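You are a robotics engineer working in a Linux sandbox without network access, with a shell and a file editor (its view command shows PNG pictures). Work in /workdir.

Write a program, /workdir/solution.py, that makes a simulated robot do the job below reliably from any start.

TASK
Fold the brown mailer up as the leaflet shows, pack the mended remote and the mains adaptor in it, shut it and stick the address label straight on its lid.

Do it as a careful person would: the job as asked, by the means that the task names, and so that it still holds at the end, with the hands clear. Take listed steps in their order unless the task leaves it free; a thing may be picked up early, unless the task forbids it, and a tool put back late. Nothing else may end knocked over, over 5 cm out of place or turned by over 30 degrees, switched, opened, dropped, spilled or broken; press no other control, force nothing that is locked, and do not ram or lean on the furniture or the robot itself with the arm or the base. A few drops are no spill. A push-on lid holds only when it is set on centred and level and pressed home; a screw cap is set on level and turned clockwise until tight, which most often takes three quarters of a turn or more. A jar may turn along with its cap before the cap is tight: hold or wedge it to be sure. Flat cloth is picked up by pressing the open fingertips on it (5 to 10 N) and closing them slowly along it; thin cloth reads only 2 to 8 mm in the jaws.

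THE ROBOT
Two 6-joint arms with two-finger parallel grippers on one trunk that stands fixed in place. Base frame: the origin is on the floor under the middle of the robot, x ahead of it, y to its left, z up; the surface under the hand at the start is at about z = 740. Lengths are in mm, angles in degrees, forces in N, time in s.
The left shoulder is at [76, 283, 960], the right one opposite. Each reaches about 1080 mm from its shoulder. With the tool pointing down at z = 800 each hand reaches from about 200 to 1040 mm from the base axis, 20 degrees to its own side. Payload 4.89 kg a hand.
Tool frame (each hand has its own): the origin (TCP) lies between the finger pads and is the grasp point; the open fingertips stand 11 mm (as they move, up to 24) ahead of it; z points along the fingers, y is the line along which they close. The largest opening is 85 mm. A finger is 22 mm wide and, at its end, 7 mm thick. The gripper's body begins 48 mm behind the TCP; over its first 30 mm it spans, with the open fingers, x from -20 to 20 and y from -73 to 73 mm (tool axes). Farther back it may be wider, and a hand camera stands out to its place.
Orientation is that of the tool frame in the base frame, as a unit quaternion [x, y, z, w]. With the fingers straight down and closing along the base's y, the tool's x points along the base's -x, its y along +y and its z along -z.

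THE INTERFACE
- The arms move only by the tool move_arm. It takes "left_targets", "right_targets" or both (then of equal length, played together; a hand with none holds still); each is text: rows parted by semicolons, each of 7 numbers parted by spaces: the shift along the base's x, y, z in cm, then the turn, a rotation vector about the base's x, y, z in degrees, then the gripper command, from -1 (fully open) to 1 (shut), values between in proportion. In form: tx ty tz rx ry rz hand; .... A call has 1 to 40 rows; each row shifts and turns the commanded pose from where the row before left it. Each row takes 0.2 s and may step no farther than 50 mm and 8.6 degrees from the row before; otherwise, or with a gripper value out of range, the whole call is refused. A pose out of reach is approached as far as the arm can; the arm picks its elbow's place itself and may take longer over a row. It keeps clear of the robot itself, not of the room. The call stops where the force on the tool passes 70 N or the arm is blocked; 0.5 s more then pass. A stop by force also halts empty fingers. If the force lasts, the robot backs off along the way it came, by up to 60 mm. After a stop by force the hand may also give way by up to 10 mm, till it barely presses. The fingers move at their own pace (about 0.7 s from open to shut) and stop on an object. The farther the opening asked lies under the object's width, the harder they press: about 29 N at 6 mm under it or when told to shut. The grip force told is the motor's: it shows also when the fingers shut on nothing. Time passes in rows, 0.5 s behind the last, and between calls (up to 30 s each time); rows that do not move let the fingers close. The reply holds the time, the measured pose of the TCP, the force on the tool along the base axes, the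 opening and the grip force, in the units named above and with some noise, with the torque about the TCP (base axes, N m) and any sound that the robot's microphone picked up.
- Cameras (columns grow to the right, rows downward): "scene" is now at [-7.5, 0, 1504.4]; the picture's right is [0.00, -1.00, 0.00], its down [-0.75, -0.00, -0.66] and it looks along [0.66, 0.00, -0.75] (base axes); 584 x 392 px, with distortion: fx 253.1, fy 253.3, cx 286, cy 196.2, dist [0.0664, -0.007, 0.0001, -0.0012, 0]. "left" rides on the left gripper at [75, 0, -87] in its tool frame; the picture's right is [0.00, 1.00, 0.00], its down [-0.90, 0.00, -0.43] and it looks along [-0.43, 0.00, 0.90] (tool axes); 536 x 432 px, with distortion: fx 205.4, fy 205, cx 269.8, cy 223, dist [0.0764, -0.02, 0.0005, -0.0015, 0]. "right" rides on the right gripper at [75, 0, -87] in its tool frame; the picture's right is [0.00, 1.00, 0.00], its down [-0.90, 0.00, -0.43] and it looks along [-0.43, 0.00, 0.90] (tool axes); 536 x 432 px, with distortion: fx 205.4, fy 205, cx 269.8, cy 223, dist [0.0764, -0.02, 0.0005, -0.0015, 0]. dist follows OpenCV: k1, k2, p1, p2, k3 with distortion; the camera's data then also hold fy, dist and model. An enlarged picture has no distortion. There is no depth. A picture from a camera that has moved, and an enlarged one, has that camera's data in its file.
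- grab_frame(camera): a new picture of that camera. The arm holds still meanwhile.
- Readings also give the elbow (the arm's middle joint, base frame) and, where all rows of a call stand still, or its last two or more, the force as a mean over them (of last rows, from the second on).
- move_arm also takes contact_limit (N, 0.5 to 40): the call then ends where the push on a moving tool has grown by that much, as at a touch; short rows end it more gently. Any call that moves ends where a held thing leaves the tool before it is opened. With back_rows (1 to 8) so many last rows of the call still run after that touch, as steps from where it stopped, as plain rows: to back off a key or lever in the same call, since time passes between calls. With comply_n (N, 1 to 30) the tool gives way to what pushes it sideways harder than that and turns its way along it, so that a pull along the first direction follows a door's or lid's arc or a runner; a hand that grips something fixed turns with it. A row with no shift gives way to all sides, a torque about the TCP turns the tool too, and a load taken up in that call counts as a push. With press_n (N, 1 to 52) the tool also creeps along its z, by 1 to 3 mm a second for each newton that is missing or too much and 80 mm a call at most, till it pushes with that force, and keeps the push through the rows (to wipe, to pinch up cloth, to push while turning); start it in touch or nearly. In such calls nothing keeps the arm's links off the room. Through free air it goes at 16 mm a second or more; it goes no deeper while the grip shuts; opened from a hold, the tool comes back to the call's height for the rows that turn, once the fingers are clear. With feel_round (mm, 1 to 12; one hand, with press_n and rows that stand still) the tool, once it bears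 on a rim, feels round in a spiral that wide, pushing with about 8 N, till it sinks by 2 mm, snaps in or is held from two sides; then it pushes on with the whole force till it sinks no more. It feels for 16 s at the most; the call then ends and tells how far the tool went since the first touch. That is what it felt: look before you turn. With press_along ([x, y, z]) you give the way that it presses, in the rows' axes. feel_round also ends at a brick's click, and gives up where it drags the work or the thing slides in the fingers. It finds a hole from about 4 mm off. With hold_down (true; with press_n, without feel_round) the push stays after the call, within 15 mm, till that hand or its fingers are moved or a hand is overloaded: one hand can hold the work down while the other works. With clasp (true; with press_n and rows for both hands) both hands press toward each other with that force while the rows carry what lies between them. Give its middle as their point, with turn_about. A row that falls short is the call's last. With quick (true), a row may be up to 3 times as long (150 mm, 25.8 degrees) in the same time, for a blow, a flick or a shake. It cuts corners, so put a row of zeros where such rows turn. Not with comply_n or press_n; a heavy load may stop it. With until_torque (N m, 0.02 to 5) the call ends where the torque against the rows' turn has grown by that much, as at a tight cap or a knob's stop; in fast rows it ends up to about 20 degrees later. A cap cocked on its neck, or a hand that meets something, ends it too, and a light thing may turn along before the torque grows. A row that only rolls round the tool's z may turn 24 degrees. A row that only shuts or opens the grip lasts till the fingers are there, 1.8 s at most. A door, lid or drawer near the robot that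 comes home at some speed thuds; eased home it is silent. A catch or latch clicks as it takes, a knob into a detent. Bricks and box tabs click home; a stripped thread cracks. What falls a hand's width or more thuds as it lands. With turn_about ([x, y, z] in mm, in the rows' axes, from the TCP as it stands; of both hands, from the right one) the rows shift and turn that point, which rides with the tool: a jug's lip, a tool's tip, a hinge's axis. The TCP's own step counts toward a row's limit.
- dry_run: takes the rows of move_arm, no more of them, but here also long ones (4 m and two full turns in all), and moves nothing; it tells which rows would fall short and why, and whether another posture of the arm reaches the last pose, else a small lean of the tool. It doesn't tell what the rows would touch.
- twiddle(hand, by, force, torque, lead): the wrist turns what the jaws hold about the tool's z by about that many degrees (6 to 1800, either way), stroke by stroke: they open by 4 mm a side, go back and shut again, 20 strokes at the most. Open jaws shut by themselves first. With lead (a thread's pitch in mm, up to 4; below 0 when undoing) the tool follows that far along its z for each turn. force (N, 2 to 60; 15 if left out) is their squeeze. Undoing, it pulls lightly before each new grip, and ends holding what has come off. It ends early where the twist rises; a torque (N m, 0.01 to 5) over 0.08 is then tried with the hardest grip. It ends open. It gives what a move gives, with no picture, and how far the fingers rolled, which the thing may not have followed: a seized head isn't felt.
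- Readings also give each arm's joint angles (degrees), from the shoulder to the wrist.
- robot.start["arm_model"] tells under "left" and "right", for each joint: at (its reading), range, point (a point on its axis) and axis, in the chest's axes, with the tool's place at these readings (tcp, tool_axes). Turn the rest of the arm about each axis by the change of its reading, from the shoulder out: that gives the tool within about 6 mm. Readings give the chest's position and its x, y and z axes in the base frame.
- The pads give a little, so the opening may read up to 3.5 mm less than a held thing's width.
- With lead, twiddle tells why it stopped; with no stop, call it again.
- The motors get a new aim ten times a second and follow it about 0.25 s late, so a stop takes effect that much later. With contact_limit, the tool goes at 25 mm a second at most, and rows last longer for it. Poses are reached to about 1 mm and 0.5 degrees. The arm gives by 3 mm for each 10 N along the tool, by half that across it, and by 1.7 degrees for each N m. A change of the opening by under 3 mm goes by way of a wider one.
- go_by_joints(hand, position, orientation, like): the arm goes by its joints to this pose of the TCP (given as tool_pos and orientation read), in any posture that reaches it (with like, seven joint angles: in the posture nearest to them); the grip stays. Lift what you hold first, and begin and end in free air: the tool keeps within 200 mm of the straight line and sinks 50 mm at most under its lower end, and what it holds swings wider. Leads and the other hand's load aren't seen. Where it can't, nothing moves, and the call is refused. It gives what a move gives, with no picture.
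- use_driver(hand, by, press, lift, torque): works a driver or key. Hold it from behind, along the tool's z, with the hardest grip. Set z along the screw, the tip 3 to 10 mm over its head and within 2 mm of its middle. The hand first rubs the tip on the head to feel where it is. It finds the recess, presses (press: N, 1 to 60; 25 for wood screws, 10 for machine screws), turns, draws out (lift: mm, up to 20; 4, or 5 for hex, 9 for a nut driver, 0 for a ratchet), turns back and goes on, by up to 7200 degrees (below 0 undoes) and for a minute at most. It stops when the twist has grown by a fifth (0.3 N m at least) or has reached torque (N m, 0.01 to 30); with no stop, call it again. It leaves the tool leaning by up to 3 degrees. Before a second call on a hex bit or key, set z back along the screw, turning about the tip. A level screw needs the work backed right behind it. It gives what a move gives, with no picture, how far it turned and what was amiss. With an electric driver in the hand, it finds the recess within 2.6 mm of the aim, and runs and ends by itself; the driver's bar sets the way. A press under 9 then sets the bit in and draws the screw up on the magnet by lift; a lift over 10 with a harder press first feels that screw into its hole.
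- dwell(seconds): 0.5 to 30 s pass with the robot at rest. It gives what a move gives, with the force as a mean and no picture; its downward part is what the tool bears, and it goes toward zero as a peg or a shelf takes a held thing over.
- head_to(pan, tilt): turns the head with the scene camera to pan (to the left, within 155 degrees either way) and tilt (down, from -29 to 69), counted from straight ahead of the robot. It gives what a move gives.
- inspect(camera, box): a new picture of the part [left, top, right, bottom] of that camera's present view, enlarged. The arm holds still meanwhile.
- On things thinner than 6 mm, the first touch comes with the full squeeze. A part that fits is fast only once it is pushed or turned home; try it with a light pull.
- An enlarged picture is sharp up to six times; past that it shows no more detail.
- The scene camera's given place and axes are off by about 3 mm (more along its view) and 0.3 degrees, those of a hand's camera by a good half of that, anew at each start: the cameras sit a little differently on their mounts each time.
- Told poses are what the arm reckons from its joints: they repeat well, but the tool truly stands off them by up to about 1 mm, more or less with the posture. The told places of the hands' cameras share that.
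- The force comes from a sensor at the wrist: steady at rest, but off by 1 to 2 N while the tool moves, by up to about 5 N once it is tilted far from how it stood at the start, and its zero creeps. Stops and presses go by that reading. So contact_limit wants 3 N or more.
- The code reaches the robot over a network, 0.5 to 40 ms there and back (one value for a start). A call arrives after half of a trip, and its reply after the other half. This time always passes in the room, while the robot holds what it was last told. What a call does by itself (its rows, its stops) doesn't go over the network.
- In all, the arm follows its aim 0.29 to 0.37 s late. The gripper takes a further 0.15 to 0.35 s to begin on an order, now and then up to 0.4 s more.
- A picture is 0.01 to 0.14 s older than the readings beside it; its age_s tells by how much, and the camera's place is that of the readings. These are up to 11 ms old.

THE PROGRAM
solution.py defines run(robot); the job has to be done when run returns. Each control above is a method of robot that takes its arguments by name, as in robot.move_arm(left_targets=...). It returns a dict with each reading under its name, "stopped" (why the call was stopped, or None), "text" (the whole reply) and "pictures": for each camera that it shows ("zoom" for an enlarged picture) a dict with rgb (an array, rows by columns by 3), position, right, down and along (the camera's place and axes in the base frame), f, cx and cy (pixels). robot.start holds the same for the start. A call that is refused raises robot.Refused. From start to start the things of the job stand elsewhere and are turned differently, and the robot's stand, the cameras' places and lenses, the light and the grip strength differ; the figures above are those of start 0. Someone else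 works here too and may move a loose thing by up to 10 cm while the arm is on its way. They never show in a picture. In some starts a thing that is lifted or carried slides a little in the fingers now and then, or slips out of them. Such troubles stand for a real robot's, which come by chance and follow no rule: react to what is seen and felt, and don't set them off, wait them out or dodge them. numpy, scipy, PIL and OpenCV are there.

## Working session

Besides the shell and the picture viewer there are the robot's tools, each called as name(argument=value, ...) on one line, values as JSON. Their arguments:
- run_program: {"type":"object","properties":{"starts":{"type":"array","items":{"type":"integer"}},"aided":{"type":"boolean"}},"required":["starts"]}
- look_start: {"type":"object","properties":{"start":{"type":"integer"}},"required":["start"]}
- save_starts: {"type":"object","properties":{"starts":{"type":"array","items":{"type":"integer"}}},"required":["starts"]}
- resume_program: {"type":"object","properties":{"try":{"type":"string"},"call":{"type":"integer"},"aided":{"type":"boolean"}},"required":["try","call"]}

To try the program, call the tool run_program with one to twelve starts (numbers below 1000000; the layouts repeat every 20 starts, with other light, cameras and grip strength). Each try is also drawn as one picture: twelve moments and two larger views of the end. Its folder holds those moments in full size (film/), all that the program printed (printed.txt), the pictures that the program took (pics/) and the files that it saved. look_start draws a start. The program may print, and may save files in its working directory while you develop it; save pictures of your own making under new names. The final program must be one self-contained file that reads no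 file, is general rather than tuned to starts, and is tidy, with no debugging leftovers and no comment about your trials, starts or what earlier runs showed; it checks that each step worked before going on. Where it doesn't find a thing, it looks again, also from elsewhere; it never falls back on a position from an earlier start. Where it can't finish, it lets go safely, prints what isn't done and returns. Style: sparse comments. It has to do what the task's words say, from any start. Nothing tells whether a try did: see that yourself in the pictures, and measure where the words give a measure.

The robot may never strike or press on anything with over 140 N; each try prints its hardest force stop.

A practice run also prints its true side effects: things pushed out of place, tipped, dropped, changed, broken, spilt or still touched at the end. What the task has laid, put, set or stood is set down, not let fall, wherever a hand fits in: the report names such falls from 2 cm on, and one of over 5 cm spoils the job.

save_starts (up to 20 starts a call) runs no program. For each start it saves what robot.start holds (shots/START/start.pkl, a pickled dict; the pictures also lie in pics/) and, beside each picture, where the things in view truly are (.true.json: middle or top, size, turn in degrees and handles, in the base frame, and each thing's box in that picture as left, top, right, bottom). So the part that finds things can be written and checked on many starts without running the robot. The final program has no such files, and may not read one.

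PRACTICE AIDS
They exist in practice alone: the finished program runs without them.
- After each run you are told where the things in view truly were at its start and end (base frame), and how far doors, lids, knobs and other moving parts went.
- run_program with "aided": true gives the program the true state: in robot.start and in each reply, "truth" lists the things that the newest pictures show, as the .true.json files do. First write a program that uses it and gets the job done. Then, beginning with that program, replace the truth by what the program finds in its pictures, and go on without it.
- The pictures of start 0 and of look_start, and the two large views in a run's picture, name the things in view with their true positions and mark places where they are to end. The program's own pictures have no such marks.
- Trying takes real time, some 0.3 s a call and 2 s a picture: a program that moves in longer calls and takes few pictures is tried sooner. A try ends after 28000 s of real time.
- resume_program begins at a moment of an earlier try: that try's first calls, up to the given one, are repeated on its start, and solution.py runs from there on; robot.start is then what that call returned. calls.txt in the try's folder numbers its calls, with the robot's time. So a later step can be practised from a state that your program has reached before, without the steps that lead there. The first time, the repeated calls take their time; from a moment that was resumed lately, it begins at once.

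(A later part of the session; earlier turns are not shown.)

```bash
cd /workdir/runs; for d in 056*; do echo "--- $d $(grep '^wall' $d/detail.txt | tail -1)"; cat $d/log.txt | grep -v "^survey\|^parked\|^drag #\|^== crease" | cut -c1-150 | head -30; done
```

```text
--- 056_start1 wall 2160
crease_wing/fix #157 t279 [-1.3 -1.]-0.6>[-2.6 -1.7]-1.0 0.93/90
== raise the back wall #242 t463 LbE=-34 RbE=-34 RLidw=90 bW=83 Lid=-66
 !#265 raise_front/fold_over left hand out of reach, approached as far as the a: row 4 (row 4: the arm would meet the robot's body; short by 7.0 mm an
== raise the front wall #274 t526 RfE=-10 fW=85 LfE=-10
== lock the right side #339 t690 RfE=90 RoW=90 RWt=92 RiW=87 RbE=90 bW=85
drag/fix #342 t699 [0.2 0.4]-0.0>[-0.2 4.]+1.5 0.92/61 SUBST?
== lock the left side #420 t879 LiW=85 LWt=94 LbE=90 LoW=90 LfE=90
== pack the remote #446 t929 
 r[1.7 23.9 11.]-90/0 a[363.6 240.2 11.]+25/0 l[229.1 336.8 75.]+24/0
 !HEARD #457 pack/travel/rise thud
PRINT #463 Trying again to pack the adaptor: the adaptor slipped out.
== pack the adaptor #493 t1014 
 r[1.7 24.9 11.]-90/0 a[-2.3 -18.9 14.]+90/0 l[229.1 336.8 75.]+24/0
== shut the lid #537 t1105 Lid=91 T=88
 r[2.3 25.9 11.]-89/0 a[-1.7 -18.9 14.]+91/0 l[235.6 329.7 75.]+23/0
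stick_label/fix #555 t1140 [0. -0.2]-1.1>[1.3 0.3]-0.7 0.78/248
 JUMP #560 stick_label/let_go/see brown mailer [521.0, 169.0, 741.0]->[506.0, 164.0, 741.0] yaw -85.0->-92.0
 JUMP #560 stick_label/let_go/see mended remote [546.0, 170.0, 751.0]->[532.0, 162.0, 751.0] yaw -174.0->179.0
 JUMP #560 stick_label/let_go/see mains adaptor [501.0, 170.0, 754.0]->[487.0, 167.0, 754.0] yaw 6.0->-1.0
== stick the label on #562 t1153 
 r[1.1 26.1 11.]-89/0 a[-2.3 -19.1 14.]+91/0 l[19. -0.3 67.]+1/2
press_label/overview #596 t1211 [5.9 -14.2]-7.7>[-0.4 -2.7]-1.5 0.84/541
== press the label down #596 t1211 
 r[1.1 26.1 11.]-89/0 a[-2.3 -19.1 14.]+91/0 l[19. -0.3 66.]+1/2
--- 056_start12 wall 1059
PRINT #27 Trying again to crease the right wing: the remote slipped out.
crease_wing/fix #89 t179 [-0.3 -1.]+0.2>[2.3 -1.7]+0.7 0.97/194
crease_flap/fix #159 t310 [-0.1 -3.]-0.3>[2.6 -3.6]+0.3 1.00/51
 !#179 drag/drag/travel left hand out of reach, approached as far as the a: row 6 (row 6: the arm would meet the other arm; short by 29.0 mm and 1.0 d
== raise the back wall #275 t512 RbE=-33 bW=82 RLidw=90 LbE=-33 Lid=-68
 !#297 raise_front/fold_over left hand out of reach, approached as far as the a: row 5 (row 5: the arm would meet the other arm; short by 4.0 mm and 1
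== raise the front wall #306 t578 RfE=-8 fW=84 LfE=-8
 !STOP #386 fold_side/lock_side stopped in row 4 (right hand): the force on the tool passed its limit at 70 N (the readings are from after the
PRINT #386 Trying again to lock the right side: a hand ran into something.
 JUMP #388 withdraw/rise/see brown mailer [510.0, -270.0, 742.0]->[504.0, -281.0, 875.0] yaw -108.0->-106.0
 JUMP #390 overview/travel/see brown mailer [504.0, -281.0, 876.0]->[507.0, -321.0, 1028.0] yaw -106.0->-83.0
overview #393 t759 [49.7 14.1]+24.7>[52.4 10.8]+23.2 0.17/150
overview #393 t759 [150.5 -16.1]-0.3>[151.1 -7.5]+0.3 0.29/94
 JUMP #394 overview/travel/see brown mailer [507.0, -321.0, 1028.0]->[440.0, -384.0, 1028.0] yaw -83.0->-84.0
overview #397 t762 [128.8 -30.]+23.7>[125.3 -32.1]+22.8 0.19/113
t.n,s.robot.t,err(guess,'box'),err(fit.frame,'box'),fit.share(),len(fit.found));t=thing('box')
 File "solution.py", line 766, in fit_mailer
 return Fit(views, guess, mailer_faces(self.angles), sure, CARD, **options)
 File "solution.py", line 453, in __init__
 rows = [row for view in views for row in self.measure(view, faces, chosen, feature, reach, learn)]
 ~~~~~~~~~~~~^^^^^^^^^^^^^^^^^^^^^^^^^^^^^^^^^^^^^^^^^^^^
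 File "solution.py", line 470, in measure
 points, normals, names = rim(view, self.frame, faces, chosen)
 ~~~^^^^^^^^^^^^^^^^^^^^^^^^^^^^^^^^^
 File "solution.py", line 414, in rim
 cv2.fillPoly(painted, [np.round(view.pixels(frame.at(outline)) * 32).astype(np.int32)], k, shift=4)
 ^^^^^^^^
AttributeError: 'NoneType' object has no attribute 'at'

--- 056_start15 wall 1189
 !#184 raise_back/travel left hand out of reach, approached as far as the a: row 7 (row 7: the arm would meet the other arm; short by 24.0 mm and 3.0 
 !#184 raise_back/travel right hand out of reach, approached as far as the : row 7 (row 7: the arm would meet the other arm; short by 24.0 mm and 2.0 
 !#189 raise_back/settle right hand out of reach, approached as far as the : row 1 (row 1: the arm would meet the other arm; short by 23.0 mm and 3.0 
 !STOP #200 raise_back/pinch/grip stopped in row 2 (left hand): the arm was blocked (hand on the other arm); the commanded pose is now the measu
== raise the back wall #217 t396 LbE=-36 Lid=-72 RbE=-36 bW=83
== raise the front wall #249 t460 RfE=-8 fW=84 LfE=-8
== lock the right side #317 t616 RfE=90 RWt=93 RiW=86 RoW=90 RbE=90
 !STOP #369 fold_side/lock_side stopped in row 4 (left hand): the force on the tool passed its limit at 70 N (the readings are from after the 
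PRINT #369 Trying again to lock the left side: a hand ran into something.
overview #375 t754 [0.4 6.]+0.5>[-0.2 4.5]-0.3 0.96/157 SUBST?
fold_side/fix #388 t776 [-0.5 0.5]-0.3>[-0.5 -1.1]+0.6 nan/1
PRINT #407 Trying again to lock the left side: the tabs did not click.
fold_side/fix #427 t850 [0. 0.2]+0.2>[0. -1.1]+1.0 nan/1
PRINT #446 Trying again to lock the left side: the tabs did not click.
fold_side/fix #466 t926 [-0.6 0.]-0.4>[-0.6 -0.8]+0.0 nan/1
PRINT #485 Trying again to lock the left side: the tabs did not click.
overview #491 t979 [-0.5 -1.2]+0.6>[-0.4 -4.1]+0.1 0.91/158
PRINT #491 Stopped: it did not work in four tries. Not done: lock the left side, pack the remote, pack the adaptor, shut the lid, stick the label on, 
--- 056_start18 wall 1349
crease_wing/fix #141 t217 [0.8 -0.4]-0.1>[-0.6 1.6]-0.3 0.74/190 SUBST?
crease_wing/fix #173 t284 [1.3 -0.3]-0.0>[-1. -0.5]-0.4 0.79/189
crease_wing/fix #183 t296 [-0.9 -0.5]-0.4>[-0.9 5.1]+0.0 0.96/101 SUBST?
== raise the back wall #267 t472 RbE=-34 Lid=-67 bW=83 LbE=-34
== raise the front wall #298 t534 LfE=-7 fW=84 RfE=-7
== lock the right side #362 t691 RbE=90 RiW=87 RWt=93 RoW=90 bW=85 RfE=90
fold_side/fix #376 t714 [-0.5 1.5]-1.0>[-0.4 3.1]-0.5 0.94/62
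 !STOP #418 fold_side/lock_side stopped in row 4 (left hand): the force on the tool passed its limit at 70 N (the readings are from after the 
PRINT #418 Trying again to lock the left side: a hand ran into something.
fold_side/fix #440 t862 [-1.1 0.9]-0.0>[-1.1 -0.3]+0.6 nan/1
PRINT #459 Trying again to lock the left side: the tabs did not click.
fold_side/fix #478 t937 [-1. 0.4]+0.3>[-1. -0.2]+0.7 nan/1
PRINT #497 Trying again to lock the left side: the tabs did not click.
fold_side/fix #516 t1011 [-1.4 -0.]+0.2>[-1.3 2.2]-1.0 nan/1
 !STOP #531 fold_side/lock_side stopped in row 3 (left hand): the force on the tool passed its limit at 70 N (the readings are from after the 
PRINT #531 Trying again to lock the left side: a hand ran into something.
 JUMP #533 withdraw/rise/see brown mailer [509.0, 103.0, 742.0]->[508.0, 112.0, 741.0] yaw -79.0->-82.0
PRINT #538 Stopped: it did not work in four tries. Not done: lock the left side, pack the remote, pack the adaptor, shut the lid, stick the label on, 
--- 056_start2 wall 1655
crease_flap/fix #163 t296 [0.1 -1.3]+0.3>[1.7 -3.3]+0.6 1.00/51
 !#184 raise_back/travel right hand out of reach, approached as far as the : row 7 (row 7: the arm would meet the other arm; short by 31.0 mm and 3.0 
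 !#189 raise_back/settle right hand out of reach, approached as far as the : row 1 (row 1: the arm would meet the other arm; short by 15.0 mm and 1.0 
== raise the back wall #217 t413 RbE=-25 Lid=-64 LbE=-25 bW=80 RLidw=90
== raise the front wall #248 t477 RfE=-7 fW=84 LfE=-7
== lock the right side #314 t639 RfE=90 RoW=90 RWt=90 RiW=89 RbE=90
drag/fix #317 t648 [-1.2 0.6]+0.9>[-1.7 4.1]+2.5 0.85/60 SUBST?
== lock the left side #397 t833 LbE=90 LWt=94 LiW=86 LoW=90 LfE=90
== pack the remote #423 t880 
 r[-0.1 22.8 11.]-90/0 a[-308.1 118.8 11.]-99/0 l[355.3 187. 75.]+35/0
 JUMP #443 let_go/grip/see mains adaptor [512.0, -87.0, 772.0]->[507.0, -88.0, 754.0] yaw 23.0->24.0
== pack the adaptor #449 t928 
 r[-0.1 22.8 11.]-90/0 a[1.4 -22.3 14.]+91/0 l[355.3 187. 75.]+35/0
shut_lid/overview #496 t1020 [-0. 5.5]+2.2>[-0.8 1.1]-0.1 0.62/508 SUBST?
shut_lid/overview #496 t1020 [-387.7 81.8]-20.3>[-390.6 77.2]-20.9 0.11/294
shut_lid/overview #500 t1023 [-0. 5.5]+2.2>[-0.4 1.9]-0.3 0.65/504 SUBST?
shut_lid/overview #500 t1023 [208.8 82.5]-17.8>[209.3 74.4]-18.8 0.23/393
shut_lid/overview #504 t1026 [-0. 5.5]+2.2>[-0.2 0.3]-0.2 0.71/483 SUBST?
shut_lid/overview #504 t1026 [-366.5 -308.7]-20.3>[-372.6 -288.8]-21.5 0.56/432
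PRINT #504 Stopped: the mailer was not found again. Not done: shut the lid, stick the label on, press the label down.
--- 056_start3 wall 1020
== raise the back wall #258 t477 RbE=-35 RLidw=90 bW=83 Lid=-68 LbE=-35
== raise the front wall #290 t541 RfE=-10 fW=85 LfE=-10
 !STOP #362 fold_side/lock_side stopped in row 4 (right hand): the force on the tool passed its limit at 72 N (the readings are from after the
PRINT #362 Trying again to lock the right side: a hand ran into something.
 JUMP #364 withdraw/rise/see brown mailer [518.0, -315.0, 742.0]->[509.0, -316.0, 741.0] yaw -111.0->-113.0
fold_side/fix #373 t729 [2.6 2.4]+0.1>[2.6 1.2]-0.1 nan/10
fold_side/fix #383 t746 [2.6 2.4]+0.1>[2.6 2.1]-0.0 nan/1
PRINT #402 Trying again to lock the right side: the tabs did not click.
overview #408 t801 [2. 1.]+0.1>[2.4 1.8]+0.7 0.95/155
fold_side/fix #412 t806 [2.4 1.8]+0.7>[2.4 0.8]+0.5 nan/10
fold_side/fix #422 t824 [2.5 1.8]+0.7>[2.5 1.7]+0.6 nan/1
PRINT #444 Trying again to lock the right side: the tabs did not click.
fold_side/fix #454 t885 [1.3 0.7]-0.1>[1.3 0.6]-0.1 nan/10
fold_side/fix #464 t902 [0.9 1.6]-0.1>[0.9 1.2]-0.4 nan/1
 !STOP #478 fold_side/lock_side stopped in row 4 (right hand): the force on the tool passed its limit at 70 N (the readings are from after the
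PRINT #478 Trying again to lock the right side: a hand ran into something.
 JUMP #480 withdraw/rise/see brown mailer [512.0, -316.0, 742.0]->[494.0, -318.0, 741.0] yaw -115.0->-115.0
overview #486 t942 [10.6 -10.5]-1.1>[2.7 -4.3]-1.1 0.87/156
PRINT #486 Stopped: it did not work in four tries. Not done: lock the right side, lock the left side, pack the remote, pack the adaptor, shut the lid,
--- 056_start6 wall 2000
crease_flap/fix #150 t282 [-0.5 -1.3]+0.3>[-1.7 -3.]-0.5 0.85/120
crease_flap/fix #160 t295 [-1.2 -3.7]-0.5>[3.3 -4.]+0.4 1.00/51 SUBST?
== raise the back wall #211 t408 RbE=-32 bW=82 LbE=-32 Lid=-67
raise_front/fix #225 t433 [0.1 -1.4]+1.1>[1.3 -4.]+0.4 0.95/107
== raise the front wall #241 t470 RfE=-8 fW=84 LfE=-8
== lock the right side #306 t632 RfE=90 RiW=89 RWt=90 RoW=90 RbE=90
== lock the left side #370 t789 LfE=90 LbE=90 LiW=85 LWt=94 LoW=90
 JUMP #374 pick/settle/see mended remote [653.0, 362.0, 748.0]->[679.0, 293.0, 748.0] yaw 60.0->59.0
 pick remote [-48.2 -59.8]+0.6 0.21/84
PRINT #381 Trying again to pack the remote: the remote is not where it was.
== pack the remote #410 t865 
 r[-0.7 26.4 11.]-90/0 a[-262.6 144.1 11.]+141/0 l[316.3 274.2 75.]+16/0
== pack the adaptor #437 t912 
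 r[-0.7 26.4 11.]-90/0 a[-0.7 -17.1 14.]+90/0 l[316.3 274.2 75.]+16/0
shut_lid/overview #482 t1001 [-0.4 1.5]+0.9>[-0.7 -3.8]-0.0 0.74/521 SUBST?
shut_lid/overview #482 t1001 [157. 76.5]-16.6>[153.2 79.6]-16.8 0.38/443
== shut the lid #486 t1004 Lid=91 T=88
 r[0.1 27.3 11.]-89/0 a[-0.1 -17.5 14.]+90/0 l[319.8 265.9 75.]+15/0
== stick the label on #511 t1054 bW=91
 r[-0.4 27.3 11.]-89/0 a[-1.1 -18. 14.]+90/0 l[18.5 5.2 68.]+2/0
== press the label down #545 t1112 
 r[-0.4 27.3 11.]-89/0 a[-1.1 -18. 14.]+90/0 l[18.5 5.2 66.]+2/2
--- 056_start7 wall 1534
== raise the back wall #193 t375 RbE=-33 LbE=-33 bW=82 RLidw=90 Lid=-67
== raise the front wall #224 t436 RfE=-8 fW=84 LfE=-8
== lock the right side #289 t592 RiW=88 RWt=91 RoW=90 RfE=90 RbE=90 bW=85
== lock the left side #355 t747 LbE=90 LiW=87 LWt=93 LoW=90 LfE=90
== pack the remote #381 t795 
 r[0.7 23.5 11.]+90/0 a[-248.2 211.3 11.]+1/0 l[401.3 146.3 75.]+32/0
== pack the adaptor #407 t841 
 r[1. 24.5 11.]+90/0 a[0.3 -19.6 14.]-90/0 l[401.3 146.3 75.]+32/0
 JUMP #438 shut_lid/see brown mailer [515.0, 85.0, 741.0]->[537.0, 93.0, 741.0] yaw -76.0->-74.0
 JUMP #438 shut_lid/see mended remote [539.0, 90.0, 751.0]->[559.0, 98.0, 751.0] yaw 14.0->17.0
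 JUMP #438 shut_lid/see mains adaptor [496.0, 80.0, 754.0]->[517.0, 86.0, 754.0] yaw -165.0->-163.0
 JUMP #439 shut_lid/see brown mailer [537.0, 93.0, 741.0]->[555.0, 108.0, 741.0] yaw -74.0->-65.0
 JUMP #439 shut_lid/see mended remote [559.0, 98.0, 751.0]->[575.0, 115.0, 751.0] yaw 17.0->25.0
 JUMP #439 shut_lid/see mains adaptor [517.0, 86.0, 754.0]->[536.0, 97.0, 754.0] yaw -163.0->-154.0
 JUMP #448 overview/travel/see brown mailer [555.0, 108.0, 741.0]->[567.0, 99.0, 741.0] yaw -65.0->-63.0
 JUMP #448 overview/travel/see mended remote [575.0, 116.0, 751.0]->[587.0, 108.0, 751.0] yaw 25.0->27.0
 JUMP #448 overview/travel/see mains adaptor [536.0, 97.0, 754.0]->[547.0, 88.0, 754.0] yaw -154.0->-152.0
shut_lid/overview #451 t927 [0.3 55.8]+13.1>[-3.2 54.7]+10.7 0.33/575
shut_lid/overview #451 t927 [-362.6 -257.7]-19.4>[-352.1 -257.4]-19.1 0.69/281
shut_lid/overview #455 t930 [0.3 55.8]+13.1>[-5.9 57.8]+10.8 0.34/498
shut_lid/overview #455 t930 [-434.6 -88.1]-14.4>[-440.3 -87.]-14.1 0.42/435
shut_lid/overview #459 t935 [0.3 55.8]+13.1>[-5.4 54.4]+13.3 0.34/516
shut_lid/overview #459 t935 [-352.7 -263.]-19.4>[-352. -255.5]-19.2 0.58/387
PRINT #459 Stopped: the mailer was not found again. Not done: shut the lid, stick the label on, press the label down.
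```

```bash
cd /workdir; ls; ls dev; wc -l dev/*.py
```

```text
bak
dev
geo.py
pics
runs
shots
solution.py
start0
core.py
core2.py
data.py
dbg.py
dbg_old.py
e1.py
e10.py
e11.py
e2.py
e3.py
e4.py
e5.py
e6.py
e7.py
e8.py
e9.py
fake.py
feas.py
feas2.py
find.py
fold.py
gr.py
job.py
l.sh
lay.py
lib0.py
mk.sh
mont.py
ortho.py
pack.py
plan.py
rec.pkl
res.py
see.py
t1.py
t10.py
t2.py
t3.py
t4.py
t5.py
t6.py
t7.py
t8.py
t9.py
tables.pkl
tri.py
work.py
x.py
   260 dev/core.py
   247 dev/core2.py
    17 dev/data.py
    90 dev/dbg.py
    58 dev/dbg_old.py
    21 dev/e1.py
    22 dev/e10.py
    18 dev/e11.py
    33 dev/e2.py
    17 dev/e3.py
    22 dev/e4.py
    31 dev/e5.py
    12 dev/e6.py
     9 dev/e7.py
    11 dev/e8.py
    19 dev/e9.py
    62 dev/fake.py
    50 dev/feas.py
    52 dev/feas2.py
   195 dev/find.py
   274 dev/fold.py
    19 dev/gr.py
   365 dev/job.py
    18 dev/lay.py
    79 dev/lib0.py
    15 dev/mont.py
    28 dev/ortho.py
    64 dev/pack.py
   162 dev/plan.py
    25 dev/res.py
   104 dev/see.py
    14 dev/t1.py
     5 dev/t10.py
    11 dev/t2.py
    12 dev/t3.py
    16 dev/t4.py
     8 dev/t5.py
    14 dev/t6.py
    13 dev/t7.py
    34 dev/t8.py
     7 dev/t9.py
     9 dev/tri.py
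   338 dev/work.py
    22 dev/x.py
  2902 total
```

```bash
cd /workdir/dev; cat core.py
```

```text
import itertools
import math
import re

import cv2
import numpy as np
from scipy.spatial.transform import Rotation

HANDS = ('left', 'right')
HAND, SIDE = {-1: 'left', 1: 'right'}, {'left': -1, 'right': 1}
SHOULDER = {'left': np.array([60.0, 420.0, 960.0]), 'right': np.array([60.0, -420.0, 960.0])}
UP = np.array([0.0, 0.0, 1.0])
DOWN = np.diag([-1.0, 1.0, -1.0])


class Slip(Exception):
    """A step went wrong and may be tried again."""


class Trouble(Exception):
    """The job cannot go on."""


def vec(*a):
    return np.array(a, float)


def unit(v):
    return np.asarray(v, float) / np.linalg.norm(v)


def sin(a):
    return np.sin(np.radians(a))


def cos(a):
    return np.cos(np.radians(a))


def wrap(a, period=360.0):
    return (a + period / 2) % period - period / 2


def turn(x=0.0, y=0.0, z=0.0):
    return Rotation.from_rotvec([x, y, z], degrees=True).as_matrix()


def rotvec(R):
    return Rotation.from_matrix(R).as_rotvec(degrees=True)


def attitude(lean_x=0.0, lean_y=0.0, twist=0.0):
    """Tool axes for a hand whose body leans towards +x and +y. At twist 0 its camera is on the -x side."""
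    return turn(-lean_y, lean_x) @ turn(z=twist) @ DOWN


def leans(hand, pose):
    """The arguments of attitude that give this pose, with the twist inside the wrist's range."""
    body = -pose.R[:, 2]
    side = math.hypot(body[0], body[1])
    lean = body[:2] / max(side, 1e-9) * math.degrees(math.atan2(side, body[2]))
    middle = math.degrees(heading(hand, pose)[0][0])
    return vec(*lean, middle + wrap(-rotvec(attitude(*lean).T @ pose.R)[2] - middle))


def heading(hand, pose):
    """Which way the plane of the arm points, and how far the wrist is from the shoulder."""
    dx, dy, _ = np.split(pose.p - 242 * pose.R[..., 2] - SHOULDER[hand], 3, -1)
    span = np.maximum(np.hypot(dx, dy), 135)
    return np.arctan2(dy, dx) - SIDE[hand] * np.arcsin(134 / span), span


def tip_reach(gap):
    """How far the fingertips stand ahead of the TCP."""
    return math.sqrt(57.15 ** 2 - (max(gap, 0.0) / 2 - 5.2) ** 2) - 32.9


class Pose:
    def __init__(self, p, R, gap):
        self.p, self.R, self.gap = np.asarray(p, float), R, gap

    def shifted(self, d):
        return Pose(self.p + d, self.R, self.gap)

    def opened(self, gap):
        return Pose(self.p, self.R, gap)

    def row(self, to):
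        grip = np.clip(1 - to.gap / 42.5, -1, 1)
        return ' '.join('%.4f' % v for v in (*(to.p - self.p) / 10, *rotvec(to.R @ self.R.T), grip))


class Frame:
    """A place on the table with a heading."""

    def __init__(self, x, y, z, yaw):
        self.o, self.yaw = vec(x, y, z), yaw
        self.R = vec((cos(yaw), -sin(yaw), 0), (sin(yaw), cos(yaw), 0), UP)

    def at(self, p):
        return self.o + np.asarray(p, float) @ self.R.T

    def local(self, p):
        return (np.asarray(p, float) - self.o) @ self.R

    def pose(self, p, R, gap=0.0, x=0.0, y=0.0, z=0.0):
        """The pose that puts the point (x, y, z), counted from between the fingertips, at p."""
        R = self.R @ R
        return Pose(self.at(p) - R @ vec(x, y, z + tip_reach(gap)), R, gap)

    def carry(self, pose):
        return Pose(self.at(pose.p), self.R @ pose.R, pose.gap)

    def moved(self, u, v, yaw=0.0):
        return Frame(*self.at((u, v, 0)), self.yaw + yaw)

    def toward(self, other, share):
        return Frame(*self.o + (other.o - self.o) * share, self.yaw + wrap(other.yaw - self.yaw) * share)

    def offset(self, other, lever=200.0, period=360.0):
        return np.linalg.norm(self.o - other.o) + lever * abs(math.radians(wrap(self.yaw - other.yaw, period)))


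HERE = Frame(0, 0, 0, 0)


def stack(poses):
    return Pose([pose.p for pose in poses], np.array([pose.R for pose in poses]), max(pose.gap for pose in poses))


HAND_BALLS = vec((0, 45, -60, 24), (0, -45, -60, 24), (0, 0, -70, 30), (0, 0, -112, 40), (0, 0, -150, 42), (0, 0, -195, 44),
                 (0, 0, -242, 48), (0, 0, -268, 44), (82, 0, -98, 25), (50, 0, -105, 22), (-33, 0, -102, 25))


def dot(a, b):
    return (a * b).sum(-1, keepdims=True)


def balls(hand, pose):
    """The hand and its arm as rows of x, y, z, radius, and the room left to the limits of its joints. Takes stacks of poses too."""
    side, base, wrist = SIDE[hand], SHOULDER[hand], pose.p - 242 * pose.R[..., 2]
    pan, span = heading(hand, pose)
    ahead = np.cos(pan) * (1, 0, 0) + np.sin(pan) * (0, 1, 0)
    across = side * np.cross(UP, ahead)
    link = side * np.cross(pose.R[..., 2], across)
    bend = np.sqrt(dot(link, link)) + 1e-9
    link = link / bend
    knuckle = wrist - 100 * link
    x, z = dot(knuckle - base, ahead), dot(knuckle - base, UP)
    reach = np.hypot(x, z)
    near = np.clip(reach, 40, 816)
    rise = np.arctan2(z, x) + np.arccos((425 ** 2 + near ** 2 - 392 ** 2) / (850 * near))
    elbow = base + 425 * (ahead * np.cos(rise) + UP * np.sin(rise))
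    pitch = 90 + np.degrees(np.arccos((near ** 2 - 425 ** 2 - 392 ** 2) / (850 * 392)) - rise + np.arctan2(dot(link, UP), dot(link, ahead)))
    roll = np.degrees(np.arccos(np.clip(-dot(pose.R[..., 0], link), -1, 1)))
    room = np.min([span - 180, reach - 125, 812 - reach, 4 * (271 - pitch), 4 * (172 - roll), 300 * (bend - 0.25)], 0)[..., 0]

    local = np.vstack([[(0, k * (pose.gap / 2 + y), z, r) for k in (-1, 1) for y, z, r in ((3, 9, 14), (12, -20, 20))], HAND_BALLS])
    parts = [(wrist - k * link, 46) for k in (50, 100, 125)] + [(knuckle - k * across, 50) for k in (60, 127)]
    parts += [(p, 46) for p in np.linspace(knuckle - 127 * across, elbow + 7 * across, 7)]
    parts += [(p, 62) for p in np.linspace(elbow + 138 * across, base + 138 * across, 5)]
    centres = np.concatenate([pose.p[..., None, :] + local[:, :3] @ np.swapaxes(pose.R, -1, -2), np.stack([p for p, _ in parts], -2)], -2)
    return np.concatenate([centres, 0 * centres[..., :1] + vec(*local[:, 3], *[r for _, r in parts])[:, None]], -1), room


def spacing(a, b):
    a, b = a[..., :, None, :], b[..., None, :, :]
    return (np.linalg.norm(a[..., :3] - b[..., :3], axis=-1) - a[..., 3] - b[..., 3]).min((-1, -2))


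class Arms:
    def __init__(self, robot):
        self.robot = robot
        self.reply, self.clicks = robot.start, 0
        self.aim = {h: self.pose(h) for h in HANDS}

    def pose(self, hand):
        R = Rotation.from_quat(self.reply[hand + '_orientation']).as_matrix()
        return Pose(self.reply[hand + '_tool_pos'], R, self.gap(hand))

    def gap(self, hand):
        return min(85.0, self.reply[hand + '_finger_gap'])

    def tip(self, hand):
        now = self.pose(hand)
        return now.p + now.R[:, 2] * tip_reach(now.gap)

    def force(self, hand):
        return vec(*self.reply[hand + '_wrist_force'])

    def shapes(self):
        return np.vstack([balls(h, self.pose(h))[0] for h in HANDS])

    def sync(self, hand):
        self.aim[hand] = self.pose(hand).opened(self.aim[hand].gap)

    def spread(self, paths, step):
        poses = {h: [self.aim[h]] for h in paths}
        for i in range(max(map(len, paths.values()))):
            legs = {h: np.array([(*e.p, *leans(h, e), e.gap) for e in (poses[h][-1], p[min(i, len(p) - 1)])]) for h, p in paths.items()}
            n = math.ceil(max(max(np.linalg.norm((b - a)[:3]) / step, (math.hypot(*(b - a)[3:5]) + abs(b - a)[5]) / min(8.4, 2.5 + step / 2), 1)
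                              for a, b in legs.values()) - 1e-6)
            for h, (a, b) in legs.items():
                poses[h] += [Pose(x[:3], attitude(*x[3:6]), x[6]) for x in np.linspace(a, b, n + 1)[1:]]
        return poses

    def _play(self, paths, step, options):
        poses = self.spread(paths, step)
        for k in range(0, max(map(len, poses.values())) - 1, 40):
            targets = {h + '_targets': ';'.join(map(Pose.row, p[k:k + 40], p[k + 1:])) for h, p in poses.items()}
            self.reply = self.robot.move_arm(**targets, **options)
            self.clicks += self.reply.get('heard', '').count('click')
            stopped = self.reply['stopped']
            if stopped:
                row = re.search(r'row (\d+)', stopped)
                done = k + (int(row.group(1)) if row else 1)
                for h, p in poses.items():
                    self.aim[h] = self.pose(h).opened(p[done].gap)
                return stopped, {h: p[done:] for h, p in poses.items()}
        self.aim.update({h: p[-1] for h, p in poses.items()})
        return None, None

    def move(self, paths, step=40.0, **options):
        """Plays lists of poses, one list a hand, in step with each other. Returns why it stopped, if it did."""
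        paths = {h: p if isinstance(p, list) else [p] for h, p in paths.items()}
        for _ in range(4):
            stopped, paths = self._play(paths, step, options)
            if not stopped or 'left the tool' not in stopped:
                break
        if stopped and 'passed its limit' in stopped:
            raise Slip('a hand ran into something')
        return stopped

    def settle(self, hand, goal, step=40.0):
        """Feels its way through free air to a pose and takes out what error is left."""
        if self.move({hand: goal}, step, contact_limit=7):
            raise Slip('something is in the way of the %s hand' % hand)
        if np.linalg.norm(self.pose(hand).p - goal.p) > 0.9:
            self.sync(hand)
            self.move({hand: goal})

    def touch(self, hand, goal, limit=4.0):
        return self.move({hand: goal}, 2.0, contact_limit=limit) is not None

    def push(self, hand, along, newtons, path=None, step=5.0, **options):
        """Keeps a force along a direction, at rest or through a path."""
        stopped = self.move({hand: path or [self.aim[hand]] * 7}, step, press_n=newtons,
                            press_along=[float(v) for v in along], **options)
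        now = self.pose(hand)
        give = 0.15 * (along + now.R[:, 2] * (now.R[:, 2] @ along))
        self.aim[hand] = Pose(now.p + give * newtons, self.aim[hand].R, self.aim[hand].gap)
        return stopped

    def grip(self, hand, gap):
        self.aim[hand] = self.aim[hand].opened(gap)
        self.move({hand: [self.aim[hand]] * 2})

    def wait(self, seconds):
        self.reply = self.robot.dwell(seconds=seconds)
        self.clicks += self.reply.get('heard', '').count('click')
```

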